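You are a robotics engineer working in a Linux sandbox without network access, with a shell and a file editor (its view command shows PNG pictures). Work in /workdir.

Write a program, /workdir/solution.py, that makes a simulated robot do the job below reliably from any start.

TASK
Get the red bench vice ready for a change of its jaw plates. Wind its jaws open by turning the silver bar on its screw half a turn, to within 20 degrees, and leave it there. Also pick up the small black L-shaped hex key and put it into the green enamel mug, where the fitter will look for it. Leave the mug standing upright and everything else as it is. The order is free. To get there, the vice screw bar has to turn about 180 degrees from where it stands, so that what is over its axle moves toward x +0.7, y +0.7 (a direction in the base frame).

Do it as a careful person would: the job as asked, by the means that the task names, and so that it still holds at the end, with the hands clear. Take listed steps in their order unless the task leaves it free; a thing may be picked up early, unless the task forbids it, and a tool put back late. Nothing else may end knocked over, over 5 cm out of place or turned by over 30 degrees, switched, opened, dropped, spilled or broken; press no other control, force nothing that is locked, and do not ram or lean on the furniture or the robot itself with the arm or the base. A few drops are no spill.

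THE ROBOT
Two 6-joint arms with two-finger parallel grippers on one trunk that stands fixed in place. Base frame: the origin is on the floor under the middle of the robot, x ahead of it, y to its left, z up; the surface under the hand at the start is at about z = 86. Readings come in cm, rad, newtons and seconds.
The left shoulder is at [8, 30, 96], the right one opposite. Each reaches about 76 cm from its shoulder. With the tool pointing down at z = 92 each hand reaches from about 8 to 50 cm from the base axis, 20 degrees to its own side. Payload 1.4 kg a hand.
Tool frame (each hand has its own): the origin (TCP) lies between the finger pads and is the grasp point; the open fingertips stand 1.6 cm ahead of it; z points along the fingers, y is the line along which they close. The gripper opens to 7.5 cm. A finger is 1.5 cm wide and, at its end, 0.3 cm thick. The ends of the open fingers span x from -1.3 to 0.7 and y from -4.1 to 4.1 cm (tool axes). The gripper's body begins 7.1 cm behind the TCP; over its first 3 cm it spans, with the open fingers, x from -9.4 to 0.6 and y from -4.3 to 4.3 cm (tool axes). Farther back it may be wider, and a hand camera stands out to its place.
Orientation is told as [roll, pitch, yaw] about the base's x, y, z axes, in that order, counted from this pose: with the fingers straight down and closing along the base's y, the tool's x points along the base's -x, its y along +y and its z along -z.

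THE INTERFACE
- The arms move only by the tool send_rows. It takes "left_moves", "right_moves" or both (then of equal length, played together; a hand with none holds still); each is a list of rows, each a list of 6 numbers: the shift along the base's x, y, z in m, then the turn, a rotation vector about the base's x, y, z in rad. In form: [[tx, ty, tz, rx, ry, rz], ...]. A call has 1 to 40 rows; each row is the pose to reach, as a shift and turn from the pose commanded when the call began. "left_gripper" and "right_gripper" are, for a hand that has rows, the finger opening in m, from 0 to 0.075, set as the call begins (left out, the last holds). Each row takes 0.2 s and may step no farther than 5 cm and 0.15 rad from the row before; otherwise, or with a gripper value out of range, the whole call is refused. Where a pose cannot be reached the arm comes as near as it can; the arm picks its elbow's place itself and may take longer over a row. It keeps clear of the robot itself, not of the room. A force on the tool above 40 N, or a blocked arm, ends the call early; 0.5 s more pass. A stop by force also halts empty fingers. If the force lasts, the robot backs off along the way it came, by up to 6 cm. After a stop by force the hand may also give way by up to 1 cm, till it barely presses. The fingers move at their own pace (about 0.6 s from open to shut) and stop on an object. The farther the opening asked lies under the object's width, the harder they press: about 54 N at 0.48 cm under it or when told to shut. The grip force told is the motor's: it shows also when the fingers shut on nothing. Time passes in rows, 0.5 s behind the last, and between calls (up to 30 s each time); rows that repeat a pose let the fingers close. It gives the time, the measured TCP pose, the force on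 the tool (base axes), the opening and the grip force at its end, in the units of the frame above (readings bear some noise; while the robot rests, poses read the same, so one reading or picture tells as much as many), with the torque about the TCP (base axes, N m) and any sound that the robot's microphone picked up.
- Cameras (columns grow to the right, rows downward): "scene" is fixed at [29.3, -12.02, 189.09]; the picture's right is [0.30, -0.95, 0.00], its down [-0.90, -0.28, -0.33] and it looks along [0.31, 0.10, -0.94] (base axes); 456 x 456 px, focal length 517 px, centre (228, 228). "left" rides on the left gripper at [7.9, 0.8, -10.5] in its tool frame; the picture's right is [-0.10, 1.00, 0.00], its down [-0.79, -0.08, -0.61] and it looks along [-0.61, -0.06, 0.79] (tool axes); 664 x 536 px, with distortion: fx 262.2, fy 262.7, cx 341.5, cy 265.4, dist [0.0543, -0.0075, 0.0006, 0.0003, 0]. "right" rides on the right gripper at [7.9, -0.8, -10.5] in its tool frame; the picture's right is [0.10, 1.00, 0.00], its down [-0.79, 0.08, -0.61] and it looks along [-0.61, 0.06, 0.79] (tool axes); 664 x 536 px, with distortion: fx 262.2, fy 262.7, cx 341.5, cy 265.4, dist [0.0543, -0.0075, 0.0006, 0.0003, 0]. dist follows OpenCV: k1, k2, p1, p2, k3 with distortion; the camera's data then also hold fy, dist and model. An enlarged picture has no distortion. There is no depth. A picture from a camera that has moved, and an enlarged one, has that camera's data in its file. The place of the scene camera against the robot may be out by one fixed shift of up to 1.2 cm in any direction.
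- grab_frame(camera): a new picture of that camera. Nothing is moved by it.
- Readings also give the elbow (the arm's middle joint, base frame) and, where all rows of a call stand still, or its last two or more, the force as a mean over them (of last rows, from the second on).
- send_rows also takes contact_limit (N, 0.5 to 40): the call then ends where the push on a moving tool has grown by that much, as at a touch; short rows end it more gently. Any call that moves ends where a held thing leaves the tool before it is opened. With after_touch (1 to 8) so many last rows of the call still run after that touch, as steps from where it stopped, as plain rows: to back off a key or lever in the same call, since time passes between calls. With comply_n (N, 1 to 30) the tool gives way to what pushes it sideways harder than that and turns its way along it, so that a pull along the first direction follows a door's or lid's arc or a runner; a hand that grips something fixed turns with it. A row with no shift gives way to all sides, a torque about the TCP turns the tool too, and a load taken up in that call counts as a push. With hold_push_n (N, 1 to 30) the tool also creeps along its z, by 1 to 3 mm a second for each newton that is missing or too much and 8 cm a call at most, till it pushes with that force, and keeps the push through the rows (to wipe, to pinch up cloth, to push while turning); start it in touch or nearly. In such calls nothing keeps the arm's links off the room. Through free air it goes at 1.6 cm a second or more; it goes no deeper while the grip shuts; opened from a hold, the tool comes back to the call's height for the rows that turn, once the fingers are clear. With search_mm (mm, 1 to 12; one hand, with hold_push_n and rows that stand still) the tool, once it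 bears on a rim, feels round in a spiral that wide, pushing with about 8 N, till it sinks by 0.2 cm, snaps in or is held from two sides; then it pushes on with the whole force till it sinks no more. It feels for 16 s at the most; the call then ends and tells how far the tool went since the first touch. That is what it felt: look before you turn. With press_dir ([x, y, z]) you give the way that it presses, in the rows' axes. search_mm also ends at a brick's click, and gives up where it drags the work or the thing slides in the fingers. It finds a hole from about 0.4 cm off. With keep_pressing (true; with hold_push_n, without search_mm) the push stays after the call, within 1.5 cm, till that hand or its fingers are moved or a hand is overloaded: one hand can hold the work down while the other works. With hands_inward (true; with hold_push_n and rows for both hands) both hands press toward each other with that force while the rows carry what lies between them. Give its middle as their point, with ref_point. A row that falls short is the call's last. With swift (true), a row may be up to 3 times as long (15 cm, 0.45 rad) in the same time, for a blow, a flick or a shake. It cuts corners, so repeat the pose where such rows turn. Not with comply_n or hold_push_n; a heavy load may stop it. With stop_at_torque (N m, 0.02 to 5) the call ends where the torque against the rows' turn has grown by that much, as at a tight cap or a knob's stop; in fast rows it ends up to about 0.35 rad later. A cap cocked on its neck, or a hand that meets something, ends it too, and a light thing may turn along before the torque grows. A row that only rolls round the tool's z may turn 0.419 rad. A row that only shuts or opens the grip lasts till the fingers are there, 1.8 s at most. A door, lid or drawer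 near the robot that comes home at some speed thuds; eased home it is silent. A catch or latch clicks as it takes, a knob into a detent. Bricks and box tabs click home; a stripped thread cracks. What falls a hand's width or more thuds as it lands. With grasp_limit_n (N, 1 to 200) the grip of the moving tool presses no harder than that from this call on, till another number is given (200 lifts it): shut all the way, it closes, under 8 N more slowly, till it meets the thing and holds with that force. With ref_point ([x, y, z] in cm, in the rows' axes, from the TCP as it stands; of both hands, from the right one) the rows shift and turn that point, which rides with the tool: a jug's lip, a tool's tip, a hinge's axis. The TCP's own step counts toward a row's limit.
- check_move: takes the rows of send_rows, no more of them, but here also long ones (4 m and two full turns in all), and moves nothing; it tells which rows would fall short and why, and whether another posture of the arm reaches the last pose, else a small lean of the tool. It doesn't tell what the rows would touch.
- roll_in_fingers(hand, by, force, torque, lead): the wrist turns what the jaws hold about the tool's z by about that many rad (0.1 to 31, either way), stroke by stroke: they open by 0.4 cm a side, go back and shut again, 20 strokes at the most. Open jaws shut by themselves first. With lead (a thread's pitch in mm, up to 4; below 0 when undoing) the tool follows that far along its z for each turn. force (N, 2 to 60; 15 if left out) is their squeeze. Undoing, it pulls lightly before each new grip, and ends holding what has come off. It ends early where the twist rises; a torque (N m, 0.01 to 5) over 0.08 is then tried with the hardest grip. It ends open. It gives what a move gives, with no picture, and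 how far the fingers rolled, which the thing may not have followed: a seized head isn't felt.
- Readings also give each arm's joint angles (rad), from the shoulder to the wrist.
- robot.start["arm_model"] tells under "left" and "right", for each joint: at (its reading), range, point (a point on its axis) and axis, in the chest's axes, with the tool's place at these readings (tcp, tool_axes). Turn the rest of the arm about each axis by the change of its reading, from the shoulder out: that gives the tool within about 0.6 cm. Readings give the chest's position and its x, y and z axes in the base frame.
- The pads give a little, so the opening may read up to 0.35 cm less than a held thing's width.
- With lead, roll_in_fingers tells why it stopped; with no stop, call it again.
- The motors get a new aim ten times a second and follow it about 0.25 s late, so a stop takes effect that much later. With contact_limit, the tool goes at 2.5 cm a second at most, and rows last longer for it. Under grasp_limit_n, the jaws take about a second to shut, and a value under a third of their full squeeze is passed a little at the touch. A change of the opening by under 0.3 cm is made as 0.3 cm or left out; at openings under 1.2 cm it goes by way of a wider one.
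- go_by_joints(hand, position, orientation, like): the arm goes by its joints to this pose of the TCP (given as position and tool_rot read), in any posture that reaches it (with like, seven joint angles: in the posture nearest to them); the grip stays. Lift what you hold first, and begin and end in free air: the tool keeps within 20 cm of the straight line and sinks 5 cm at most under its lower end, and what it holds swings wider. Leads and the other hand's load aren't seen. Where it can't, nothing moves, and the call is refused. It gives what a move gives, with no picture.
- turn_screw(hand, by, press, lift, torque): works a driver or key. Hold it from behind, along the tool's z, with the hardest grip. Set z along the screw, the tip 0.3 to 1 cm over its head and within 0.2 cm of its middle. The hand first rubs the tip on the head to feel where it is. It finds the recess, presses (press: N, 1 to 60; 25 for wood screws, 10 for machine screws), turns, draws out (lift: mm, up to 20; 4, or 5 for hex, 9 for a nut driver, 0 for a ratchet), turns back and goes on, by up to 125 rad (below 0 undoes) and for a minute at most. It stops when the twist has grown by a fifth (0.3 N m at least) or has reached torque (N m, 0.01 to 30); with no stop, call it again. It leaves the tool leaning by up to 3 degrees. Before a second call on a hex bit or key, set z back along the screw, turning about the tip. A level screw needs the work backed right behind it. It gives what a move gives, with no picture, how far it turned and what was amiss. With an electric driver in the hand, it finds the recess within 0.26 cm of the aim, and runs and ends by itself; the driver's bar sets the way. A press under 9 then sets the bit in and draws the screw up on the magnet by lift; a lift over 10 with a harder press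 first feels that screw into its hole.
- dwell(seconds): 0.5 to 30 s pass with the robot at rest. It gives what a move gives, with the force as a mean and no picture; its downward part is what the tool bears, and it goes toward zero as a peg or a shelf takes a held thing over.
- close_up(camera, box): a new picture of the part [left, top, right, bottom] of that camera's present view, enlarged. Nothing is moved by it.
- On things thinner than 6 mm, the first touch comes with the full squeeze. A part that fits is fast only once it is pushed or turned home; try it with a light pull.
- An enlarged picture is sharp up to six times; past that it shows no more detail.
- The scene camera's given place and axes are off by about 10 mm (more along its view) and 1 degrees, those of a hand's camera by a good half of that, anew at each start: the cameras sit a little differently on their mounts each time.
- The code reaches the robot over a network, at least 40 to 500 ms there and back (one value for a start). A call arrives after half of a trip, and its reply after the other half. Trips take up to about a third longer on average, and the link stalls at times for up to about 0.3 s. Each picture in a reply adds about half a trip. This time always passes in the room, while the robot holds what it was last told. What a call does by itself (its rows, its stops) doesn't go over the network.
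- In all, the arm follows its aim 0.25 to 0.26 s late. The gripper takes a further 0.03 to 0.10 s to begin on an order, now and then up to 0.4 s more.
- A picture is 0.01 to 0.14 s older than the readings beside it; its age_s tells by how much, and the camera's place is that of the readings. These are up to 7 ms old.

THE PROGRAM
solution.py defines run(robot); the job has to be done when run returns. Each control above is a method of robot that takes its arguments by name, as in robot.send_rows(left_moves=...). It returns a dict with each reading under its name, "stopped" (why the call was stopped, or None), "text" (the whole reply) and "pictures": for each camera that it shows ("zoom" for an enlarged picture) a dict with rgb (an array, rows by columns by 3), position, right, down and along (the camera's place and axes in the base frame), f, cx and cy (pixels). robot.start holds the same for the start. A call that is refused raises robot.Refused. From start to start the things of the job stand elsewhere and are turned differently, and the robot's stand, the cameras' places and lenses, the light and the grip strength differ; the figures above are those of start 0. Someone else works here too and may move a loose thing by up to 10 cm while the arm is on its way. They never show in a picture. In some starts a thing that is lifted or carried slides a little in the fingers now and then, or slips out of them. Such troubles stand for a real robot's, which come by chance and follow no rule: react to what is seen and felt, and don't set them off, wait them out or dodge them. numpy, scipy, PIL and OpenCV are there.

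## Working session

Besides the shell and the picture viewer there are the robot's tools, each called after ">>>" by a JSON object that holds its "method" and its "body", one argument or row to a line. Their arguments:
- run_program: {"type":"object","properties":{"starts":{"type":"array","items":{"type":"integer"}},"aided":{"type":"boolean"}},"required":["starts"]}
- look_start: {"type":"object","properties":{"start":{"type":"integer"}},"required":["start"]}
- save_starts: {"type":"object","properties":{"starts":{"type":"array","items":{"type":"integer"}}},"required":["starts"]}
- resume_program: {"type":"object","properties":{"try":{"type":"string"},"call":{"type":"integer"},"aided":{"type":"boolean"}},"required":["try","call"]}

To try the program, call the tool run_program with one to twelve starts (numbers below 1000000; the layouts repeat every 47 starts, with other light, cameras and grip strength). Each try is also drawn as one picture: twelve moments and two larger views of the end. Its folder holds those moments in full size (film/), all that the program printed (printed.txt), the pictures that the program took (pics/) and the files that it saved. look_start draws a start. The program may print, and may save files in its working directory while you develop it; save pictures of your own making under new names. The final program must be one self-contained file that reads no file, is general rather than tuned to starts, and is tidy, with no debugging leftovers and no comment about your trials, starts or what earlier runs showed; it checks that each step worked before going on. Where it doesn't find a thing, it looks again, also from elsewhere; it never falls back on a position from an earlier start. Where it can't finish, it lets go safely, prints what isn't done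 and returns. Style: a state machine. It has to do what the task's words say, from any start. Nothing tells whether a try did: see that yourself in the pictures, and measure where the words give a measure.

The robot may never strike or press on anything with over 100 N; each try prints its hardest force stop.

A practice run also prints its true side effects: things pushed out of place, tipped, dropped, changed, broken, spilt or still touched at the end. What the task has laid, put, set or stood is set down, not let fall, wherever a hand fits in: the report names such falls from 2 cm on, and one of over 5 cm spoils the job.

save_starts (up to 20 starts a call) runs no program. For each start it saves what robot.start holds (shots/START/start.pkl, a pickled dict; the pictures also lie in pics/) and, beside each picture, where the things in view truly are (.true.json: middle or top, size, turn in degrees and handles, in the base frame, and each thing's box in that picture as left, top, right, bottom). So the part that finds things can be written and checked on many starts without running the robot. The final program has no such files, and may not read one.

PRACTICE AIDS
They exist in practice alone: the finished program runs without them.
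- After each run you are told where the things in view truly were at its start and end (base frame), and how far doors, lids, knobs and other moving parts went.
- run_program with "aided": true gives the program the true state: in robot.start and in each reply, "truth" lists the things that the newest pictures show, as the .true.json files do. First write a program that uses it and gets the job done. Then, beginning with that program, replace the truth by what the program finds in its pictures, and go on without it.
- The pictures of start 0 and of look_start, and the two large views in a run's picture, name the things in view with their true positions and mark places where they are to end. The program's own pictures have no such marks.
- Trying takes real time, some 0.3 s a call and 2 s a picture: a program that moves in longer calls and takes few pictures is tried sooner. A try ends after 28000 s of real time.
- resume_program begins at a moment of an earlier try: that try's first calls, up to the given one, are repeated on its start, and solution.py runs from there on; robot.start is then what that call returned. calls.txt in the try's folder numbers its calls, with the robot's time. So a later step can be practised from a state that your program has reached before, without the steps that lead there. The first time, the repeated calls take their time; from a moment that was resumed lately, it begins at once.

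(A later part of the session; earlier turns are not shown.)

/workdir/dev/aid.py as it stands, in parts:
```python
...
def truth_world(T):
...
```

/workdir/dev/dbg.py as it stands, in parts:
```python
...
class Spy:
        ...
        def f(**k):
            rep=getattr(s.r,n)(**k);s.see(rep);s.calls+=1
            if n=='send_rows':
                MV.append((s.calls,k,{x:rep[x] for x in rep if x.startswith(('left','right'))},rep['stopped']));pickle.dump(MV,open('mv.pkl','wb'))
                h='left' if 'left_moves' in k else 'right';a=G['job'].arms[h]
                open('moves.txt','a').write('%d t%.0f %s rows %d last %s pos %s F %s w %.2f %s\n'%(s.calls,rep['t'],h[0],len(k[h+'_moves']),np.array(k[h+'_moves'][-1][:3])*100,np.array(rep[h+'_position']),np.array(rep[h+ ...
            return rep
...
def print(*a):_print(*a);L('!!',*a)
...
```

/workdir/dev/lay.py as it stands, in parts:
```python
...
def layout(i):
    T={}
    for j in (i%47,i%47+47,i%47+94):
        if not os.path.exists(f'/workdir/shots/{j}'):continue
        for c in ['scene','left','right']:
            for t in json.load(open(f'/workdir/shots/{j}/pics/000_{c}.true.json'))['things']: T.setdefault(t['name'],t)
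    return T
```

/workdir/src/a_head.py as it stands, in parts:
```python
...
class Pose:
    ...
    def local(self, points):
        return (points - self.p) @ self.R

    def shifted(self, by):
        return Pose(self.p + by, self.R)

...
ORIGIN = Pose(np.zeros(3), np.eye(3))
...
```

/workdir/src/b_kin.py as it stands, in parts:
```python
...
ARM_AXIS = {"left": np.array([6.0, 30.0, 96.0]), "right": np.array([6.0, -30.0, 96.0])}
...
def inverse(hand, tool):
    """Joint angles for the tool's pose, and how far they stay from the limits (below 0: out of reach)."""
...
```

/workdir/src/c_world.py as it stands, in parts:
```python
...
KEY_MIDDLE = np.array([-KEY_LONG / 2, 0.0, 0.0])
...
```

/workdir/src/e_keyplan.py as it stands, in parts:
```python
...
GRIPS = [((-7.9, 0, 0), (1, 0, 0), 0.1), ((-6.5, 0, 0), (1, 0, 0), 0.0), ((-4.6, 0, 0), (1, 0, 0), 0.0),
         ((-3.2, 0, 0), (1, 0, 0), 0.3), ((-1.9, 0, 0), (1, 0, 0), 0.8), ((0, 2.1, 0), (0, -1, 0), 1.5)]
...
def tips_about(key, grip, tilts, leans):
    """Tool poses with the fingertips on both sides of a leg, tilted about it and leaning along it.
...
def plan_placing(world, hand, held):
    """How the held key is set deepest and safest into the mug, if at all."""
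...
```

```bash
cd /workdir && cat src/h_scene.py src/i_cameras.py; cat dev/dbg.py dev/mk.sh dev/exp2.py dev/p3.py dev/aid.py
```

```text
# ------------------------------------------------------------------ finding the things from above


def on_bench(point, height=0.0, yaw=0.0):
    return Pose(np.array([point[0], point[1], BENCH_Z + height]), turn(2, yaw))


def patches(view, mask, level, least):
    """The middles of the mask's patches that cover at least so many cm² on the level, the largest first."""
    _, _, stats, middles = cv2.connectedComponentsWithStats(mask.astype(np.uint8) * view.seen)
    areas = stats[1:, cv2.CC_STAT_AREA] * ((view.pose.p[2] - level) / view.focal[0]) ** 2
    return [view.at_level(middles[i + 1], level) for i in np.argsort(-areas) if areas[i] >= least]


def without(view, *things):
    """The view with some solids, each given with its pose, masked out."""
    view = replace(view, seen=view.seen.copy())
    for solids, pose in things:
        for solid in solids:
            view.hide(pose.apply(solid))
    return view


def bench_top(view, world, mug=True):
    """The view without the vice, the mug and what lies in front of the bench."""
    front = np.array(list(product((BENCH_EDGE, -70), (-70, 70), (-BAR_HEIGHT,))))
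    things = [([front] + [solid + 0.8 * np.sign(solid - solid.mean(0)) for solid in VICE.solids], world.vice)]
    if mug and world.mug is not None:
        things.append(([rod((0, 0, 0), (0, 0, MUG_HEIGHT), MUG_OUTER + 0.3, 24)], on_bench(world.mug)))
    return without(view, *things)


def best_of(fits, least):
    return max((fit for fit in fits if fit.score > least), key=lambda fit: fit.score, default=None)


def find_vice(view):
    red = cv2.morphologyEx((redness(view.rgb) > 0.5).astype(np.uint8), cv2.MORPH_CLOSE, np.ones((13, 13)))
    fits = []
    for middle in patches(view, red, BENCH_Z + BAR_HEIGHT, 60)[:3]:
        poses = [on_bench(middle - 10 * turn(2, yaw)[:, 0], BAR_HEIGHT, yaw) for yaw in rad(np.arange(0, 360, 6))]
        fits += scan(view, [VICE, BAR, HUB], poses, 14, 3.5, 6, 4)
    return best_of(fits, 0.42)


def leaf_green(rgb):
    """The mug's green, which is yellower than that of the bench's frame."""
    return (greenness(rgb) > 0.5) & (rgb[..., 0] + 4 > rgb[..., 2])


def find_mug(view):
    fits = []
    for middle in patches(view, leaf_green(view.rgb), BENCH_Z + MUG_HEIGHT / 2, 0.6)[:4]:
        fits += scan(view, [MUG_BODY, MUG_RIM], [on_bench(middle)], 7, 4, 8, 3)
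    return best_of([fit for fit in fits if fit.quality[1] > 0.55], 0.3)


def find_handle(view, mug):
    """The direction of the green that stands out from the mug's body, if there is any."""
    view = without(view, ([rod((0, 0, 0), (0, 0, MUG_HEIGHT), MUG_OUTER + 0.35, 24)], on_bench(mug)))
    spots = view.at_level(np.argwhere(leaf_green(view.rgb) & (view.seen > 0))[:, ::-1], BENCH_Z + 5) - mug
    spots = spots[np.linalg.norm(spots[:, :2], axis=1) < MUG_HANDLE + 1.5]
    if len(spots) * ((view.pose.p[2] - BENCH_Z) / view.focal[0]) ** 2 < 0.4:
        return None
    return np.arctan2(*np.median(spots, 0)[1::-1])


def bench_colour(view, world):
    spots = world.vice.apply(np.stack(grid(np.arange(9, 45), np.arange(-45, 12), [-BAR_HEIGHT]), -1))
    pixels = view.project(spots)
    x, y = np.round(pixels[view.shows(pixels)]).astype(int).T
    return np.median(view.rgb[y, x], 0)


def find_disc(view, world):
    middle = world.vice.p + 20 * world.vice.R[:, 0]
    return best_of(scan(view, [DISC], [on_bench(middle, DISC_HEIGHT)], 4, 4, 42, 3), 0.5)


def find_clutter(view, world):
    """Boxes round the other things on the bench: light or red patches with bare bench about them."""
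    if world.disc is not None:
        view = without(view, ([rod((0, 0, -DISC_HEIGHT), (0, 0, 0), DISC_RADIUS + 0.6)], on_bench(world.disc, DISC_HEIGHT)))
    if world.handle is not None:
        view = without(view, ([MUG_EAR], on_bench(world.mug, 0, world.handle)))
    bench = bench_colour(view, world)
    tint = np.log(cv2.blur(view.rgb, (3, 3)) + 12) - np.log(bench + 12)
    bare = (np.ptp(tint, axis=-1) < 0.13) & (tint.mean(-1) < 0.3)
    light = ((view.rgb.mean(-1) > 1.45 * bench.mean()) | (redness(view.rgb) > 0.3)).astype(np.uint8) * view.seen
    light = cv2.morphologyEx(cv2.morphologyEx(light, cv2.MORPH_OPEN, np.ones((2, 2))), cv2.MORPH_CLOSE, np.ones((9, 9)))
    count, labels = cv2.connectedComponents(light)
    boxes = []
    for patch in (labels == i for i in range(1, count)):
        away = ndimage.distance_transform_edt(~patch)
        spots = view.at_level(np.argwhere(patch)[:, ::-1], BENCH_Z)
        middle, size, angle = cv2.minAreaRect(spots[:, :2].astype(np.float32))
        about = bare[(away > 4) & (away < 14) & (view.seen > 0)]
        depth = world.vice.local(on_bench(middle).p)[0] - BENCH_EDGE
        if 0.9 < min(size) and max(size) < 40 and depth > 3 and about.sum() > 0.85 * len(about):
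            height = 1.8 if redness(view.rgb[patch]).mean() > 0.3 else 6.0      # cloth is red and low
            boxes.append((on_bench(middle, 0, rad(angle)), np.r_[np.maximum(np.array(size) / 2, 1.8), height]))
    return boxes


def at_rest(world, key):
    """The key as it comes to rest at its place: on the bench, on the disc, or on both."""
    face = 1.0 if key.R[2, 2] > 0 else -1.0
    outline = np.vstack([np.linspace(a, b, 2 + int(np.linalg.norm(b - a) / 0.3)) for a, b in zip(KEY_LINE, KEY_LINE[1:])])
    floor = np.full(len(outline), BENCH_Z + KEY_RADIUS)
    if world.disc is not None:
        floor += DISC_HEIGHT * (np.linalg.norm((key.apply(outline) - world.disc)[:, :2], axis=1) < DISC_RADIUS)
    rows = np.c_[np.ones(len(outline)), outline[:, :2]]
    z, rise_x, rise_y = linprog(rows.mean(0), -rows, -floor, bounds=[(None, None), (-0.5, 0.5), (-0.5, 0.5)]).x
    pitch = -np.arcsin(rise_x)
    roll = np.arcsin(rise_y / np.cos(pitch))
    return Pose(np.r_[key.p[:2], z], turn(2, key.yaw) @ turn(1, pitch) @ turn(0, roll if face > 0 else np.pi - roll))


def find_key(view, world, middle, reach):
    """Looks for the key lying on the bench or the disc, within reach of the middle."""
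    if world.disc is not None:
        top = view.mask(ring(world.disc, UP, DISC_RADIUS - 0.25))
        body = view.mask(rod(world.disc, world.disc - DISC_HEIGHT * UP, DISC_RADIUS + 0.15, 24))
        view = replace(view, seen=view.seen & (top | ~body))
    yaw, roll = grid(rad(np.arange(0, 360, 5)), rad([0, -25, 180, 205]))
    poses = [Pose(on_bench(middle, KEY_RADIUS).p - R @ KEY_MIDDLE, R) for R in turn(2, yaw) @ turn(0, roll)]
    fits = scan(view, [KEY], poses, 6, 8, reach, 16)
    for keep in (8, 4, 2):
        fits = [fit for fit in fits if world.vice.local(fit.pose.apply(KEY_POINTS[[3, -1]]))[:, 0].min() > BENCH_EDGE - 1]
        fits = [scan(view, [KEY], [standing(view, fit.pose, at_rest(world, fit.pose))], 6, 12, 0.6, 1)[0]
                for fit in sorted(fits, key=lambda fit: -fit.score)[:keep]]
    return best_of(fits, 0.0)


def key_in_mug(view, mug):
    """How clearly a straight dark rod shows through the mug's mouth, away from the dark edge of its floor."""
    mouth, wall, floor = (view.mask(ring(mug + z * UP, UP, MUG_INNER - inset))
                          for z, inset in ((MUG_HEIGHT, 0.2), (0.7, 0.1), (0.7, 0.7)))
    view = replace(view, seen=view.seen & mouth & (floor | ~wall))
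    middle = view.at_level(view.project(mug + MUG_HEIGHT * UP), BENCH_Z + 4)
    poses = [Pose(middle, turn(2, yaw)) for yaw in rad(np.arange(0, 180, 6))]
    return scan(view, [KEY_PIECE], poses, 3, 10, 3.5)[0].score


def find_bar(view, vice, expected):
    """The bar's angle, within a quarter turn of the one expected."""
    middle = vice.p
    poses = [vice @ Pose(np.zeros(3), turn(0, -angle)) for angle in expected + rad(np.arange(-88, 90, 4))]
    starts = search(view.aimed(middle, 13, 6), [BAR, HUB], poses, 3, 4)
    fine = view.aimed(middle, 13, 10)
    spread = np.r_[0.3, 0.3, 0.3, rad([8, 1, 1])]
    fit = best_of([refine(fine, [BAR, HUB], Prior(start, start, spread), start) for start in starts], 0.25)
    if fit is None:
        raise Trouble("the bar does not show")
    return -spin_of(vice.R.T @ fit.pose.R @ turn(0, expected))[0] + expected


# ------------------------------------------------------------------ the cameras


@dataclass
class Target:
    """Something by which a hand finds its place: its shapes in the frame of its pose, and points that span it."""
    name: str
    shapes: list
    pose: Pose
    points: np.ndarray
    screen: World = None    # what may stand in the line of sight


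def key_target(world):
    shapes, points = [KEY], world.key.apply(KEY_POINTS)
    if world.disc is not None and np.linalg.norm(points - world.disc, axis=1).min() < 8:
        shapes.append(replace(DISC, weight=0.7).placed(world.key.inverse() @ Pose(world.disc, np.eye(3))))
        points = np.vstack([points, ring(world.disc, UP, DISC_RADIUS, 6)])
    return Target("key", shapes, world.key, points, replace(world, clutter=[], other_arm=None))


def mug_target(world):
    points = np.vstack([ring(world.mug + z * UP, UP, MUG_OUTER + 0.5, count) for z, count in ((MUG_HEIGHT, 12), (2, 4))])
    return Target("mug", [MUG_RIM, MUG_BODY], Pose(world.mug, np.eye(3)), points)


def vice_target(world):
    points = np.vstack([ring((0, 0, 0), (1, 0, 0), 6.0, 10), [(0, 0, 0), (5, -7, 7), (5, 7, 7), (7, -8, -4), (7, 8, -4)]])
    return Target("vice", [VICE, HUB], world.vice, world.vice.apply(points))


class Cameras:
    """Pictures as views, with the robot masked out and the cameras' places corrected."""

    def __init__(self, robot, arms):
        self.robot, self.arms = robot, arms
        self.scene = View.of(robot.start["pictures"]["scene"])
        self.scene_shift = np.zeros(3)
        self.mounts = {}
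        for hand, arm in arms.items():
            view = View.of(robot.start["pictures"][hand])
            self.mounts[hand] = replace(view, pose=arm.read.inverse() @ view.pose)

    def from_above(self, point=None, half=None):
        """The scene camera's whole picture, or an enlarged one of what lies within half cm of the point."""
        if point is None:
            view = View.of(self.robot.grab_frame(camera="scene")["pictures"]["scene"])
        else:
            point, size = point - self.scene_shift, self.scene.size
            half = int(np.clip(half * self.scene.focal[0] / self.scene.pose.local(point)[2], size.min() / 12, size.min() / 2))
            middle = np.clip(self.scene.project(point), half, size - half).astype(int)
            box = [*(middle - half).tolist(), *(middle + half).tolist()]
            view = View.of(self.robot.close_up(camera="scene", box=box)["pictures"]["zoom"])
        view.pose = view.pose.shifted(self.scene_shift)
        for arm in self.arms.values():
            for centre, radius in zip(*arm_balls(arm.hand, arm.q, arm.opening)):
                view.hide(ring(centre, centre - view.pose.p, radius + 1.5, 10))
        return view

    def in_tool(self, hand, opening):
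        """A hand's camera in the tool's frame, with the gripper masked out."""
        return without(self.mounts[hand], (finger_shape(opening, 0.12).solids + [GRIPPER_BODY], ORIGIN))

    def picture(self, arm):
        arm.note(self.robot.dwell(seconds=0.5))
        return np.asarray(self.robot.grab_frame(camera=arm.hand)["pictures"][arm.hand]["rgb"], np.float32)

    def from_hand(self, arm):
        rgb, view = self.picture(arm), self.in_tool(arm.hand, arm.opening)
        return replace(view, rgb=rgb, pose=arm.pose @ view.pose)

    def shows(self, arm, points):
        """The share of the points that the hand's camera has in view."""
        view = self.in_tool(arm.hand, arm.opening)
        return view.shows(view.project(arm.pose.local(points))).mean()

    def calibrate(self, arm):
        """Finds where the camera sits from the open fingers in its picture; False if they show poorly."""
        view = without(replace(self.mounts[arm.hand], rgb=self.picture(arm)), ([GRIPPER_BODY], ORIGIN))
        prior = Prior(ORIGIN, view.pose, np.r_[0.35, 0.35, 0.8, rad([0.5, 0.5, 0.5])])
        fit = locate(view, [finger_shape(arm.opening)], prior, -UP, 7.5, 11, 1.5, 30)
        if fit.quality[0] > 0.65:
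            self.mounts[arm.hand].pose = fit.pose.inverse() @ view.pose
        return fit.quality[0] > 0.65


# ---- development hooks (not part of the final program)
import pickle,time
np.set_printoptions(precision=2,suppress=True,linewidth=200)
MV=[]
G=dict(n=0,truth={},job=None,t=0)
def L(*a): open('log.txt','a').write(' '.join(str(x) for x in a)+'\n')
class Spy:
    def __init__(s,r):
        s.r=r;s.start=r.start;s.Refused=r.Refused;s.see(r.start);s.calls=0
    def see(s,rep):
        for t in rep.get('truth') or []:G['truth'][t['name']]=t
        G['t']=rep.get('t',G['t']);G['reply']=rep
    def __getattr__(s,n):
        def f(**k):
            rep=getattr(s.r,n)(**k);s.see(rep);s.calls+=1
            if n=='send_rows':
                MV.append((s.calls,k,{x:rep[x] for x in rep if x.startswith(('left','right'))},rep['stopped']));pickle.dump(MV,open('mv.pkl','wb'))
                h='left' if 'left_moves' in k else 'right';a=G['job'].arms[h]
                open('moves.txt','a').write('%d t%.0f %s rows %d last %s pos %s F %s w %.2f %s\n'%(s.calls,rep['t'],h[0],len(k[h+'_moves']),np.array(k[h+'_moves'][-1][:3])*100,np.array(rep[h+'_position']),np.array(rep[h+'_force']),rep[h+'_grip_width'],rep['stopped'] or ''))
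            return rep
        return f
def save(view,shapes,pose,tag,before=None):
    G['n']+=1
    im=np.ascontiguousarray(np.clip(view.rgb[...,::-1]*np.where(view.seen>0,1,.7)[...,None],0,255).astype('u1'))
    for p,col in((before,(255,0,255)),(pose,(0,255,255))):
        if p is not None:
            for s in shapes:
                for x,y in view.project(p.apply(s.edges(view,p,6)[0])): cv2.circle(im,(int(round(x)),int(round(y))),1 if p is pose else 0,col,-1)
    for c,t in(((0,0,0),3),((0,255,255),1)):cv2.putText(im,'%d %s'%(G['n'],tag),(3,18),0,.6,c,t)
    cv2.imwrite('o%03d.jpg'%G['n'],im);return G['n']
def plain(x):
    if isinstance(x,(Pose,View,Prior,Shape,World)):return (type(x).__name__,{k:(v.astype('u1') if k=='rgb' else plain(v)) for k,v in vars(x).items()})
    if isinstance(x,(list,tuple)):return [plain(v) for v in x]
    return x
_locate=locate
def locate(view,shapes,prior,*a):
    f=_locate(view,shapes,prior,*a);n=save(view,shapes,f.pose,'%s %s'%(f.quality,f.share),prior.pose);o=prior.offset(f.pose)
    pickle.dump(plain([view,shapes,prior,*a]),open('o%03d.pkl'%n,'wb'))
    L('   fit',n,sys._getframe(1).f_code.co_name,'q',f.quality,'sh',f.share,'s %.2f'%f.score,'d',o[:3],np.degrees(o[3:]).round(1),'prior %.1f'%prior.spread[0]);return f
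import sys
_fk=find_key
def find_key(view,world,middle,reach):
    f=_fk(view,world,middle,reach);n=save(view,[KEY],f and f.pose,'key %.2f'%(f.score if f else 0));pickle.dump(plain([view,world,middle,reach]),open('o%03d.pkl'%n,'wb'))
    L('   findkey',n,reach,f and '%.2f %s yaw %.0f'%(f.score,f.pose.p,np.degrees(f.pose.yaw)));return f
_km=key_in_mug
def key_in_mug(view,mug):
    s=_km(view,mug);L('   inmug',save(view,[MUG_RIM],on_bench(mug),'mug %.2f'%s),'%.2f'%s,mug);return s
_fb=find_bar
def find_bar(view,vice,e):
    a=_fb(view,vice,e);L('   bar',save(view,[BAR],vice@Pose(np.zeros(3),turn(0,-a)),'bar'),'exp %.0f got %.1f'%(np.degrees(e),np.degrees(a)),'true',G['truth'].get('vice screw bar',{}).get('now'));return a
_step=Job.step
def step(self,state):
    G['job']=self;L(state.name,'t%.0f'%G['t'],'call',self.robot.calls);t=time.process_time();r=_step(self,state)
    g=self.grasp
    if state.name=='APPROACH_KEY' and g:L('   grasp',g.hand,'at',g.held.local(g.pinch.p).round(1),'leg in tool',g.pinch.R[:,0],'y.z %.2f'%g.tool.R[2,1],'open %.1f bite %.2f cost %.1f'%(g.opening,g.bite,g.cost))
    if self.arm and state.name!='SURVEY':L('   arm',self.arm.hand[0],'shift',self.arm.shift,'twist',np.degrees(spin_of(self.arm.twist)).round(1),'scene',self.cameras.scene_shift,'w %.2f'%self.arm.opening,'cpu %.0f'%(time.process_time()-t))
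    pickle.dump(plain(self.world),open('world%03d.pkl'%self.robot.calls,'wb'))
    return r
Job.step=step
_pl=Job.placing
def pl(self):
    p=_pl(self);L('   placing lift %.1f cost %.1f'%(p.lift,p.cost));return p
Job.placing=pl
_print=print
def print(*a):_print(*a);L('!!',*a)
def run(robot): Job(Spy(robot)).run()
#!/bin/sh
cd /workdir; if [ "$1" = final ]; then cat src/[a-y]_*.py > solution.py; else cat src/[a-y]_*.py dev/dbg.py $1 > solution.py; fi; python3 -c "import solution" && wc -l solution.py; rm -rf __pycache__

# ---- drag experiments
DRAG_SPOTS=[((-7.3,0,0),(1,0,0)),((-3.6,0,0),(1,0,0)),((-1.2,0,0),(1,0,0)),((0,2.0,0),(0,1,0))]
def touches(world,hand):
    for spot,leg in DRAG_SPOTS:
        point,leg=world.key.p+world.key.R@spot,world.key.R@leg
        toward=point-ARM_AXIS[hand]
        heading,pitch,roll=grid(np.arctan2(toward[1],toward[0])+rad(np.arange(-45,46,15)),rad(np.arange(115,141,5)),rad([0,60,-60,90,-90]))
        R=turn(2,heading)@turn(1,pitch)@turn(2,roll);ahead=turn(2,heading)[...,0]
        C=tip_corners(0.0);C=C[C[:,2]>1]@np.swapaxes(R,1,2)
        w=np.exp(-(C[...,2]-C[...,2].min(1,keepdims=True))/.1);low=(C*w[...,None]).sum(1)/w.sum(1)[:,None]
        tool=Pose(point+.4*ahead-low,R);q,sl=inverse(hand,tool);sl=np.minimum(sl,inverse(hand,tool.shifted(3*UP))[1])
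        ok=np.flatnonzero((sl>.05)&(np.abs(ahead@leg)<.8))
        for i in ok[world.clearance(hand,q[ok],0.0,fingers=False)>1]:
            yield tool[i],ahead[i],spot,np.degrees(pitch[i])-90,np.degrees(roll[i]),ahead[i]@leg
def run(robot):
    job=Job(Spy(robot));rng=np.random.default_rng(int(abs(robot.start['right_position'][0])*1000));job.step(State.PREPARE)
    for n in range(N_TRIALS):
        job.key_tries=0
        if job.step(State.SURVEY)!=State.APPROACH_KEY: X('no key');break
        w=job.world;T=G['truth'];k0=truth_key(T['hex key'])
        if w.key.p[2]>87 or G.pop('near',0) or np.linalg.norm((w.key.p+w.key.R@KEY_MIDDLE-ARM_AXIS['right'])[:2])<50:
            for i in (1,2,3,0,5):
                KIND['k']=(GRIPS[i],0,0)
                if plan_pick(w):break
            s=State.APPROACH_KEY
            for _ in range(6):
                if s in(State.APPROACH_KEY,State.GRASP_KEY):s=job.step(s)
            if job.held is not None:set_down(job,rng)
            continue
        hand='right';opts=list(touches(w,hand));plan=None
        want=rng.choice([0,60,90,90])
        for _ in range(3000):
            if not opts:break
            tool,ahead,spot,pitch,roll,dot=opts[rng.integers(len(opts))]
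            if abs(abs(roll)-want)>1 and _<2000:continue
            a=rng.uniform(-1.3,1.3);by=turn(2,a)@(-ahead)*6;dy=rng.choice([0,0,-.5,.5])
            tip=tool.p+TIP_Z*tool.R[:,2];path=[Pose(tip+by*t,turn(2,dy*t))@Pose(-tip,np.eye(3)) for t in np.linspace(0,1,7)]
            P=np.vstack([(m@w.key).apply(KEY_POINTS) for m in path]);qs=[inverse(hand,m@tool) for m in path]
            if min(s for _,s in qs)<.05 or w.vice.local(P)[:,0].min()<BENCH_EDGE+3 or w.distance(P+.5*UP).min()<.7 or w.clearance(hand,np.array([q for q,_ in qs]),0.,fingers=False).min()<1:continue
            plan=1;break
        if not plan:X('no drag');G['near']=1;continue
        arm=job.work_with(hand);away=3*UP;n0=G['n']
        try:
            k1=w.key;view,_=job.look_at(arm,key_target(w),tool.shifted(away),0.0);job.adjust_key(view)
            tool=tool.shifted((w.key.p+w.key.R@spot-k1.p-k1.R@spot));target=key_target(w);tip=tool.p+TIP_Z*tool.R[:,2]
            path=[Pose(tip+by*t,turn(2,dy*t))@Pose(-tip,np.eye(3)) for t in np.linspace(0,1,7)]
            job.travel(arm,tool.shifted(away),0.0)
            for part in (.6,.3):
                job.sight_again(arm,target);arm.slide(tool.shifted(part*away),.7)
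            job.sight_again(arm,target)
            arm.touch_down(tool);ka=truth_key(tr(job.robot.grab_frame(camera=hand))) ;p0=arm.read.p
            arm.follow([(m@tool).shifted(-1.2*UP) for m in [path[0]]+path],pressing=True);p1=arm.read.p;F=G['reply'][hand+'_force']
            arm.slide(arm.pose.shifted(3*UP))
        except Trouble as t:X(n,t);job.step(State.RECOVER);continue
        job.park(arm);kb=truth_key(tr(job.robot.grab_frame(camera='scene')));S=lambda k:k.p+k.R@spot
        X(n,'pic',G['n'],'r%.0f'%np.linalg.norm((tool.p-ARM_AXIS[hand])[:2]),'spot',spot[:2],'pitch %.0f roll %.0f dot %.1f dir %.0f'%(pitch,roll,dot,np.degrees(a)),'| touch',(S(ka)-S(k0))[:2].round(1),'tool',(p1-p0).round(1),'key',(S(kb)-S(ka))[:2].round(1),'turn %.0f got %.0f'%(np.degrees(dy),np.degrees(wrap(kb.yaw-ka.yaw))),'Fz',F[2])
def tr(r): return next((t for t in r['truth'] if t['name']=='hex key'),G['truth']['hex key'])
N_TRIALS=30
from S import *
from lay import layout
import time
def desc(g): return '%s x%.0f c%.1f'%(g.hand[0],g.held.local(g.pinch.p)[0],g.cost)
def chain(w,g):
    s=desc(g)
    for _ in range(3):
        p=plan_placing(w,g.hand,g.held)
        if p and p.cost<=HAND_OVER_COST: return s+' l%.1f c%.1f'%(p.lift,p.cost)
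        try:o,g=plan_hand_over(w,g.hand,g.held,.4)
        except Trouble:return s+' NOHAND'
        s+=' > %s d%.0f '%(o.p.round(),w.vice.local(o.p)[0]-BENCH_EDGE)+desc(g)
    return s+' LOOP'
if __name__=='__main__':
  for i in range(47):
    w=truth_world(layout(i).values());t=time.time()
    if w.mug is None or w.key is None or w.disc is None: continue
    g=plan_pick(w)
    print(i,g and chain(w,g),'%.0fs'%(time.time()-t),end=' | ',flush=True)
import pickle
LOG=[]
def truth_key(k):
    K=turn(2,rad(k['yaw']));c=np.array(k['centre']);h=np.array(k['handles'][0]);d=K.T@(h-c)
    if d[0]>0:K=turn(2,rad(k['yaw']+180));d=K.T@(h-c)
    return Pose(h+K@[5.47,0,0],K@turn(0,np.arctan2(-d[2],-d[1]) if abs(d[2])>.15 else (0 if d[1]<0 else np.pi)))
def truth_world(T):
    T={t['name']:t for t in T};w=World()
    b=T['vice screw bar'];w.vice=Pose(np.array(b['centre']),turn(2,np.arctan2(-b['axis'][1],-b['axis'][0])))
    if 'mug' in T:
        w.mug=np.array(T['mug']['top'])-[0,0,.4];w.handle=rad(T['mug']['yaw'])
    if 'hardness sample' in T: w.disc=np.array(T['hardness sample']['centre'])+[0,0,.7]
    if 'hex key' in T:
        w.key=truth_key(T['hex key'])
    w.clutter=[(on_bench(w.vice.p+w.vice.R[:,0]*34.6),np.array([2,2,5.]))]
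    return w
def snap(robot,arm,cam,box=None,tag=''):
    r=robot.grab_frame(camera=cam) if box is None else robot.close_up(camera=cam,box=[int(b) for b in box])
    pic=r['pictures'][cam if box is None else 'zoom']
    LOG.append(dict(tag=tag,cam=cam,pic=pic,truth=r.get('truth'),tool=(arm.pose.p,arm.pose.R),opening=arm.opening,hand=arm.hand))
    pickle.dump(LOG,open('log.pkl','wb'))
    return r
def tr(r,n):
    return next((t for t in r.get('truth') or [] if t['name']==n),{})
def park(robot,arms):
    for a in arms.values():
        a.send([a.told.shifted(UP*10)]);a.sweep(np.linspace(a.q,PARKED,20))
np.set_printoptions(precision=2,suppress=True,linewidth=200)
MOVES=[]
_note=Arm.note
_send=Arm.send
def _logged(self,poses,opening=None,**o):
    before=(self.told.p,self.told.R);ok=_send(self,poses,opening,**o)
    MOVES.append(dict(hand=self.hand,before=before,told=(self.told.p,self.told.R),pose=(self.pose.p,self.pose.R),q=self.reply[self.hand+'_joint angles'],force=np.array(self.reply[self.hand+'_force']),ok=ok,n=len(poses),t=self.reply['t'],last=(poses[-2].p,poses[-2].R) if len(poses)>1 else before))
    pickle.dump(MOVES,open('moves.pkl','wb'))
    return ok
Arm.send=_logged
def px(pic,P):
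    d=np.array(P)-pic['position'];w=d@pic['along']
    return np.array([d@pic['right']/w*pic['f']+pic['cx'],d@pic['down']/w*pic['f']+pic['cy']])
def zoom_at(robot,a,cam,pic,P,half,tag):
    H,W=pic['rgb'].shape[:2];hw=half*W/H;c=px(pic,P);c=np.clip(c,[hw+1,half+1],[W-hw-1,H-half-1])
    return snap(robot,a,cam,[c[0]-hw,c[1]-half,c[0]+hw,c[1]+half],tag)
def show(r,tag=''):
    k=tr(r,'hex key');print(' ',tag,k.get('centre'),k.get('yaw'),k.get('foot_top_z'),tr(r,'mug').get('top'))
def draw(view,shapes,pose,scale=1,im=None,col=(0,255,255)):
    if im is None: im=cv2.resize(np.clip(view.rgb[...,::-1]*np.where(view.seen>0,1,.6)[...,None],0,255).astype('u1'),None,fx=scale,fy=scale,interpolation=cv2.INTER_CUBIC)
    for s in shapes:
        P,n=s.edges(view,pose,5/scale)
        for x,y in (view.project(pose.apply(P))+.5)*scale-.5: cv2.circle(im,(int(round(x)),int(round(y))),1,col,-1)
    return im
def label(im,t,row=0):
    cv2.putText(im,t,(3,14+16*row),0,.45,(0,0,0),3);cv2.putText(im,t,(3,14+16*row),0,.45,(0,255,255),1);return im
def entries(pat,tags):
    import glob
    for f in sorted(sum((glob.glob('/workdir/runs/%s/log.pkl'%p) for p in pat.split(',')),[])):
        L=pickle.load(open(f,'rb'));T=[]
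        for e in L[::-1]:T+=e['truth'] or []
        for n,e in enumerate(L):
            if e['tag'] in tags.split(','):
                e['name']=f.split('/')[-2].replace('_start','/')+':%d'%n;e['world']=truth_world(T+(e['truth'] or []));yield e
def unplain(x):
    if isinstance(x,tuple) and len(x)==2 and isinstance(x[0],str):
        d={k:(v.astype('f4') if k=='rgb' else unplain(v)) for k,v in x[1].items()}
        return globals()[x[0]](**d)
    if isinstance(x,list):return [unplain(v) for v in x]
    return x
def load(f): return unplain(pickle.load(open(f,'rb')))
```

```bash
cd /workdir/dev && cat S.py lay.py moved.py && sed -n 1,60p exp1.py && cat > p6.py <<'E'
from S import *
from lay import layout
for i in range(47):
    T=layout(i);w=truth_world(T.values())
    if w.mug is None or w.key is None: print(i,'--');continue
    d=lambda p,h:np.linalg.norm((p-ARM_AXIS[h])[:2])
    km=w.key.p+w.key.R@KEY_MIDDLE
    print(i,'vice',w.vice.p[:2].round(),'%.0f'%np.degrees(w.vice.yaw),'mug',w.mug[:2].round(),'L%.0f R%.0f'%(d(w.mug,'left'),d(w.mug,'right')),'key',km[:2].round(),'L%.0f R%.0f'%(d(km,'left'),d(km,'right')), 'loc',w.vice.local(w.mug)[:2].round(),w.vice.local(km)[:2].round())
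E
python3 p6.py
```

```text
import glob,sys
sys.path.insert(0,'/workdir/dev')
for f in sorted(glob.glob('/workdir/src/[a-y]_*.py'))+['/workdir/dev/aid.py']:
    exec(compile(open(f).read(),f,'exec'))
import json,numpy as np,os
def layout(i):
    T={}
    for j in (i%47,i%47+47,i%47+94):
        if not os.path.exists(f'/workdir/shots/{j}'):continue
        for c in ['scene','left','right']:
            for t in json.load(open(f'/workdir/shots/{j}/pics/000_{c}.true.json'))['things']: T.setdefault(t['name'],t)
    return T
from S import *
from lay import layout
def moved_worlds(n,layouts=range(47),seed=0):
    for i in layouts:
        T=layout(i);w0=truth_world(T.values());rng=np.random.default_rng(i+100*seed)
        if w0.mug is None or w0.key is None or w0.disc is None: continue
        if 'hardened punch' in T: w0.clutter=[(on_bench(T['hardened punch']['centre']),np.array([1.8,1.8,6.]))]
        if 'shop rag' in T: w0.clutter.append((on_bench(T['shop rag']['centre'],0,w0.vice.yaw),np.array([7.,7,1.8])))
        k=0;w0.key=Pose(w0.key.p,turn(2,w0.key.yaw)@turn(0,0 if w0.key.R[2,2]>0 else np.pi))
        while k<n:
            a=rng.uniform(0,7);mid=w0.key.p+w0.key.R@KEY_MIDDLE
            to=np.r_[mid[:2]+rng.uniform(5,10)*np.array([np.cos(a),np.sin(a)]),BENCH_Z+KEY_RADIUS]
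            key=Pose(to,turn(2,rad(rng.uniform(-20,20))))@w0.key.shifted(-mid);P=key.apply(KEY_POINTS)
            if w0.vice.local(P)[:,0].min()<BENCH_EDGE+.5 or w0.distance(P+.5*UP,supports=False).min()<.6 or np.linalg.norm((P-w0.disc)[:,:2],axis=1).min()<3.3:continue
            k+=1;yield i,replace(w0,key=key)

# ---- pick experiments
import random
def truth_key(k):
    K=turn(2,rad(k['yaw']));c=np.array(k['centre']);h=np.array(k['handles'][0]);d=K.T@(h-c)
    if d[0]>0:K=turn(2,rad(k['yaw']+180));d=K.T@(h-c)
    return Pose(h+K@[5.47,0,0],K@turn(0,np.arctan2(-d[2],-d[1]) if abs(d[2])>.15 else (0 if d[1]<0 else np.pi)))
def X(*a): open('exp.txt','a').write(' '.join(str(x) for x in a)+'\n')
KIND=dict(grip=None)
def plan_pick(world,hands=HANDS):
    grip,tilt,skew=KIND['k']
    point=world.key.p+world.key.R@grip[0];key=Pose(point,turn(2,rad(skew)))@world.key.shifted(-point)
    if skew and world.distance(key.apply(KEY_POINTS)+.5*UP).min()<.4:return None
    gs=[g for g in grasps_at(world,key,grip,GRIP_OPENING+2*np.tan(abs(rad(skew))),hands) if tilt is None or abs(abs(np.degrees(np.arcsin(g.tool.R[2,1])))-tilt)<4]
    return min(gs,key=lambda g:g.cost+(2*abs(abs(g.pinch.R[2,0])-.75) if g.pinch.R[2,0]*0==0 else 0),default=None)
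def set_down(job,rng):
    arm,w=job.arm,job.world;g=job.grasp
    kp=(g.tool@job.held);mid=kp.p+kp.R@KEY_MIDDLE
    found=[]
    for _ in range(4000):
        to=w.disc*[1,1,0]+np.r_[rng.uniform(-15,15,2),BENCH_Z+KEY_RADIUS+.25];T=Pose(to,turn(2,rng.uniform(-1,1)))@Pose(-mid,np.eye(3))
        tool=T@g.tool;P=(T@kp).apply(KEY_POINTS)
        q,sl=inverse(arm.hand,tool)
        if sl<.07 or inverse(arm.hand,tool.shifted(g.away))[1]<.07 or w.vice.local(P)[:,0].min()<BENCH_EDGE+2.5 or w.distance(P+.5*UP,supports=False).min()<1.5 or np.linalg.norm((P-w.disc)[:,:2],axis=1).min()<3.8:continue
        if w.clearance(arm.hand,q,2.2,fingers=False)<1.3 or w.clearance(arm.hand,q,2.2)<-.75:continue
        found.append(tool)
        if len(found)>=4:break
    tool=max(found,key=lambda t:np.linalg.norm((t.p-ARM_AXIS[arm.hand])[:2])) if found else g.tool.shifted(.3*UP)
    job.travel(arm,tool.shifted(g.away));arm.slide(tool,.7);arm.grip(2.2);job.held=None;arm.slide(tool.shifted(g.away))
def run(robot):
    job=Job(Spy(robot));rng=np.random.default_rng(int(abs(robot.start['right_position'][0])*1000));job.step(State.PREPARE)
    for n in range(N_TRIALS):
        job.key_tries=0
        if job.step(State.SURVEY)!=State.APPROACH_KEY: X('no key');break
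        w=job.world;T=G['truth'];tk=truth_key(T['hex key']);off=w.disc-np.array(T['hardness sample']['centre'])
        e=tk.local(w.key.p-off*[1,1,0]);ey=np.degrees(wrap(w.key.yaw-tk.yaw))
        kinds=[(g,t,k) for g in GRIPS for t,k in VARIANTS];random.Random(int(rng.integers(1e9))).shuffle(kinds)
        if w.key.p[2]>87: kinds=[(GRIPS[i],0,0) for i in (2,1,0)]+kinds
        for KIND['k'] in kinds:
            if plan_pick(w):break
        else: X('no grasp');break
        s=State.APPROACH_KEY;n0=G['n']
        for _ in range(6):
            if s in(State.APPROACH_KEY,State.GRASP_KEY):s0=s;s=job.step(s)
        g=job.grasp;ok=s==State.CARRY_KEY
        if g:
            d=g.held.inverse()@job.held if ok else None
            X(n,'pics',n0,G['n'],'OK ' if ok else 'FAIL '+s0.name,g.hand[0],'r%.0f'%np.linalg.norm((g.tool.p-ARM_AXIS[g.hand])[:2]),'grip',KIND['k'][0][0][:2],'skew',KIND['k'][2],'lean %.0f'%np.degrees(np.arcsin(g.pinch.R[2,0])),'w %.2f'%job.arm.opening,*(['pinch',job.held.local(g.pinch.p).round(1),'rot',np.degrees(spin_of(d.R)).round()] if ok else []))
        if ok:
            try:set_down(job,rng)
            except Trouble as t:X('set down',t);job.arm.grip(2.2);job.held=None
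        else: job.step(State.RECOVER)
N_TRIALS=18
VARIANTS=[(0,0),(0,20),(0,-20),(0,35),(0,-35)]
0 vice [69.  9.] -45 mug [ 77. -25.] L90 R71 key [ 60. -13.] L69 R56 loc [ 30. -18.] [  9. -22.]
1 vice [ 50. -13.] 90 mug [52. 28.] L47 R75 key [65.  4.] L65 R68 loc [41. -2.] [ 17. -15.]
2 vice [ 44. -16.] -45 mug [ 67. -41.] L94 R62 key [ 47. -36.] L78 R41 loc [35. -2.] [ 17. -13.]
3 vice [52.  5.] -0 mug [ 79. -14.] L85 R75 key [ 65. -17.] L76 R60 loc [ 27. -19.] [ 13. -22.]
4 vice [69.  9.] -45 mug [ 81. -21.] L91 R76 key [ 59. -12.] L68 R56 loc [ 30. -12.] [  8. -22.]
5 vice [47.  5.] 45 mug [82. 32.] L76 R98 key [72.  4.] L70 R74 loc [44. -5.] [ 17. -17.]
6 vice [52. 15.] -0 mug [79.  7.] L77 R82 key [61. -7.] L66 R59 loc [27. -8.] [  9. -22.]
7 vice [62.  2.] -45 mug [ 75. -37.] L96 R69 key [ 53. -21.] L70 R48 loc [ 37. -18.] [ 11. -22.]
8 vice [ 47. -19.] -45 mug [ 59. -44.] L91 R55 key [ 48. -52.] L92 R48 loc [26. -9.] [ 24. -22.]
9 vice [ 50. -13.] 90 mug [56. 21.] L50 R71 key [72. 13.] L69 R79 loc [34. -5.] [ 26. -22.]
10 vice [ 44. -16.] -45 mug [ 52. -49.] L91 R50 key [ 38. -41.] L78 R34 loc [ 30. -18.] [ 14. -22.]
11 vice [ 50. -13.] 90 mug [66. 25.] L60 R82 key [65.  4.] L65 R68 loc [ 38. -16.] [ 17. -15.]
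12 vice [42. 15.] -0 mug [66.  5.] L66 R70 key [50. -7.] L58 R50 loc [ 24. -10.] [  8. -22.]
13 vice [69.  9.] -45 mug [ 76. -30.] L92 R70 key [ 67. -16.] L77 R63 loc [ 33. -22.] [ 17. -19.]
14 vice [69.  9.] -45 mug [ 75. -23.] L87 R69 key [ 61. -14.] L71 R57 loc [ 27. -18.] [ 11. -22.]
15 vice [47. 10.] -0 mug [ 77. -11.] L82 R74 key [ 56. -12.] L65 R53 loc [ 30. -21.] [  9. -22.]
16 vice [42. 15.] -0 mug [74. 10.] L71 R79 key [61. -7.] L67 R60 loc [32. -5.] [ 19. -22.]
17 vice [ 50. -13.] 90 mug [54. 31.] L48 R78 key [63.  4.] L62 R66 loc [44. -4.] [ 17. -13.]
18 vice [42. 15.] -0 mug [78. -4.] L79 R77 key [62. -7.] L67 R60 loc [ 36. -18.] [ 20. -22.]
19 vice [ 50. -13.] 90 mug [61. 37.] L56 R87 key [72.  9.] L70 R77 loc [ 50. -11.] [ 22. -22.]
20 vice [ 50. -13.] 90 mug [56. 31.] L50 R79 key [66.  4.] L65 R69 loc [44. -6.] [ 17. -16.]
21 vice [69.  9.] -45 mug [ 81. -22.] L92 R76 key [ 62. -16.] L72 R58 loc [ 31. -13.] [ 13. -22.]
22 --
23 vice [47. 15.] -0 mug [74.  5.] L73 R76 key [57. -7.] L63 R56 loc [ 27. -10.] [ 10. -22.]
24 --
25 vice [ 40. -19.] -45 mug [ 62. -49.] L97 R59 key [ 42. -52.] L90 R42 loc [36. -6.] [ 24. -22.]
26 vice [47. -2.] 45 mug [66. 26.] L60 R82 key [69.  0.] L69 R70 loc [33.  7.] [ 17. -13.]
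27 vice [42. 20.] -0 mug [80.  8.] L77 R84 key [54. -2.] L58 R56 loc [ 38. -12.] [ 12. -22.]
28 vice [42. 10.] -0 mug [74. -6.] L77 R72 key [ 50. -12.] L61 R48 loc [ 32. -16.] [  8. -22.]
29 vice [ 50. -13.] 90 mug [48. 13.] L45 R60 key [64.  4.] L64 R67 loc [26.  2.] [ 17. -14.]
30 vice [ 50. -13.] 90 mug [63. 28.] L57 R81 key [67.  4.] L66 R69 loc [ 41. -13.] [ 17. -17.]
31 vice [42. 10.] -0 mug [74. -6.] L77 R72 key [59. -5.] L63 R58 loc [ 32. -16.] [ 17. -15.]
32 vice [47. 10.] -0 mug [74.  1.] L73 R74 key [ 58. -12.] L67 R55 loc [27. -9.] [ 11. -22.]
33 vice [42. 10.] -0 mug [74.  3.] L73 R75 key [59. -8.] L65 R57 loc [32. -7.] [ 17. -18.]
34 vice [47. 20.] -0 mug [72.  3.] L71 R74 key [56. -2.] L60 R57 loc [ 25. -17.] [  9. -22.]
35 vice [ 50. -13.] 90 mug [52. 23.] L46 R70 key [72.  8.] L70 R77 loc [36. -1.] [ 21. -22.]
36 vice [ 50. -13.] 90 mug [49. 13.] L46 R60 key [64.  4.] L63 R67 loc [26.  1.] [ 17. -14.]
37 vice [ 40. -19.] -45 mug [ 64. -53.] L101 R62 key [ 39. -44.] L81 R36 loc [41. -7.] [ 17. -18.]
38 vice [ 37. -23.] -45 mug [ 59. -55.] L100 R59 key [ 37. -46.] L82 R35 loc [39. -7.] [ 17. -17.]
39 vice [ 50. -13.] 90 mug [78. 29.] L72 R93 key [72. 11.] L69 R78 loc [ 42. -28.] [ 24. -22.]
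40 vice [37. 15.] -0 mug [61. 10.] L59 R68 key [50. -7.] L58 R50 loc [24. -5.] [ 13. -22.]
41 vice [52.  5.] -0 mug [79. -6.] L81 R77 key [ 64. -17.] L75 R59 loc [ 27. -11.] [ 12. -22.]
42 --
43 vice [42. 15.] -0 mug [66. -3.] L68 R66 key [51. -7.] L58 R50 loc [ 24. -18.] [  9. -22.]
44 vice [ 50. -13.] 90 mug [54. 31.] L48 R77 key [66.  4.] L66 R69 loc [44. -4.] [ 17. -16.]
45 vice [62.  2.] -45 mug [ 76. -40.] L99 R70 key [ 54. -22.] L71 R49 loc [ 40. -20.] [ 12. -22.]
46 --
```

```bash
cd /workdir/dev && cat > p7.py <<'E'
from S import *
from lay import layout
for i,hand in ((6,'left'),(5,'left'),(27,'left'),(41,'right'),(18,'right')):
    w=truth_world(layout(i).values())
    print(i,np.linalg.norm((w.mug-ARM_AXIS[hand])[:2]))
    for grip in GRIPS[:4]:
        out=[]
        for lean in range(-60,61,15):
            tips,down=tips_about(ORIGIN,grip,[0,90,180,270],[lean]);tool=tips.shifted(1.0*down)
            cs=[]
            for k in range(len(down)):
                p=plan_placing(w,hand,tool[k].inverse());cs.append((p.cost,p.lift) if p else (99,9))
            cs.sort();out.append('%d:%s'%(lean,'%.1f/%.1f(%d)'%(*cs[0],sum(c[0]<99 for c in cs)) if cs[0][0]<99 else '-'))
        print('  ',grip[0][0],' '.join(out))
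E
python3 p7.py
```

```text
6 76.63895876119403
   -7.9 -60:- -45:- -30:- -15:- 0:- 15:4.0/3.4(3) 30:3.7/2.4(4) 45:3.8/2.9(4) 60:4.2/2.4(3)
   -6.5 -60:- -45:- -30:- -15:- 0:- 15:5.7/3.9(1) 30:4.5/3.9(2) 45:4.3/3.9(4) 60:4.5/3.9(3)
   -4.6 -60:- -45:- -30:- -15:- 0:- 15:- 30:- 45:- 60:-
   -3.2 -60:- -45:- -30:- -15:- 0:- 15:- 30:- 45:- 60:-
5 75.53813606384526
   -7.9 -60:- -45:- -30:3.9/3.4(2) -15:2.5/2.4(4) 0:1.8/1.4(4) 15:0.9/0.9(4) 30:1.1/0.9(4) 45:0.9/0.9(7) 60:1.4/1.4(8)
   -6.5 -60:- -45:- -30:5.1/3.9(1) -15:3.4/3.4(3) 0:2.9/2.9(4) 15:2.3/1.9(4) 30:2.1/1.9(4) 45:1.9/1.9(6) 60:2.0/1.4(6)
   -4.6 -60:5.9/3.9(4) -45:- -30:5.6/3.9(5) -15:5.4/3.9(7) 0:4.3/3.9(3) 15:3.9/3.9(3) 30:3.7/3.4(4) 45:3.4/3.4(4) 60:3.6/2.9(3)
   -3.2 -60:4.6/3.9(4) -45:3.8/2.9(4) -30:3.5/3.4(4) -15:4.2/3.9(4) 0:4.8/3.9(4) 15:5.8/3.9(6) 30:5.3/3.9(2) 45:5.2/3.9(3) 60:4.7/3.9(3)
27 77.15607558708517
   -7.9 -60:- -45:- -30:- -15:- 0:5.3/3.9(1) 15:3.4/2.9(4) 30:2.2/1.9(4) 45:1.9/1.4(4) 60:1.9/1.4(4)
   -6.5 -60:- -45:- -30:- -15:- 0:- 15:4.5/3.9(3) 30:3.1/2.9(4) 45:2.9/2.9(4) 60:2.7/2.4(4)
   -4.6 -60:- -45:- -30:- -15:- 0:- 15:- 30:4.4/3.9(2) 45:4.4/3.9(3) 60:4.0/3.4(3)
   -3.2 -60:- -45:4.7/3.9(4) -30:- -15:- 0:- 15:- 30:- 45:- 60:6.0/3.9(1)
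41 76.68539626291306
   -7.9 -60:- -45:- -30:4.7/3.9(1) -15:2.8/2.4(4) 0:1.9/1.9(4) 15:1.4/1.4(4) 30:1.4/1.4(4) 45:1.7/1.4(6) 60:1.9/1.9(4)
   -6.5 -60:- -45:- -30:5.6/3.9(1) -15:3.9/3.4(2) 0:2.9/2.9(3) 15:2.4/2.4(4) 30:2.4/2.4(4) 45:2.9/2.4(4) 60:2.9/2.9(4)
   -4.6 -60:- -45:- -30:- -15:6.2/3.9(1) 0:5.0/3.9(2) 15:3.9/3.9(2) 30:3.9/3.9(3) 45:4.1/3.9(3) 60:3.9/3.9(3)
   -3.2 -60:5.5/3.9(4) -45:5.0/3.9(4) -30:5.0/3.9(4) -15:5.6/3.9(4) 0:- 15:- 30:5.7/3.9(1) 45:- 60:6.1/3.9(1)
18 76.53424070309968
   -7.9 -60:- -45:- -30:4.3/3.4(3) -15:2.7/2.4(4) 0:1.9/1.9(4) 15:1.1/0.9(4) 30:1.4/1.4(4) 45:1.5/0.9(6) 60:1.6/1.4(6)
   -6.5 -60:- -45:- -30:5.4/3.9(1) -15:3.8/3.4(3) 0:2.9/2.9(3) 15:2.4/2.4(4) 30:2.4/2.4(4) 45:2.4/1.9(4) 60:2.6/2.4(4)
   -4.6 -60:- -45:- -30:- -15:6.1/3.9(2) 0:5.0/3.9(3) 15:3.9/3.9(3) 30:3.9/3.9(3) 45:4.0/3.9(4) 60:3.8/3.4(3)
   -3.2 -60:5.3/3.9(4) -45:4.4/3.9(4) -30:4.4/3.9(4) -15:4.4/3.9(4) 0:- 15:6.3/3.9(2) 30:5.6/3.9(2) 45:5.8/3.9(2) 60:5.1/3.9(1)
```

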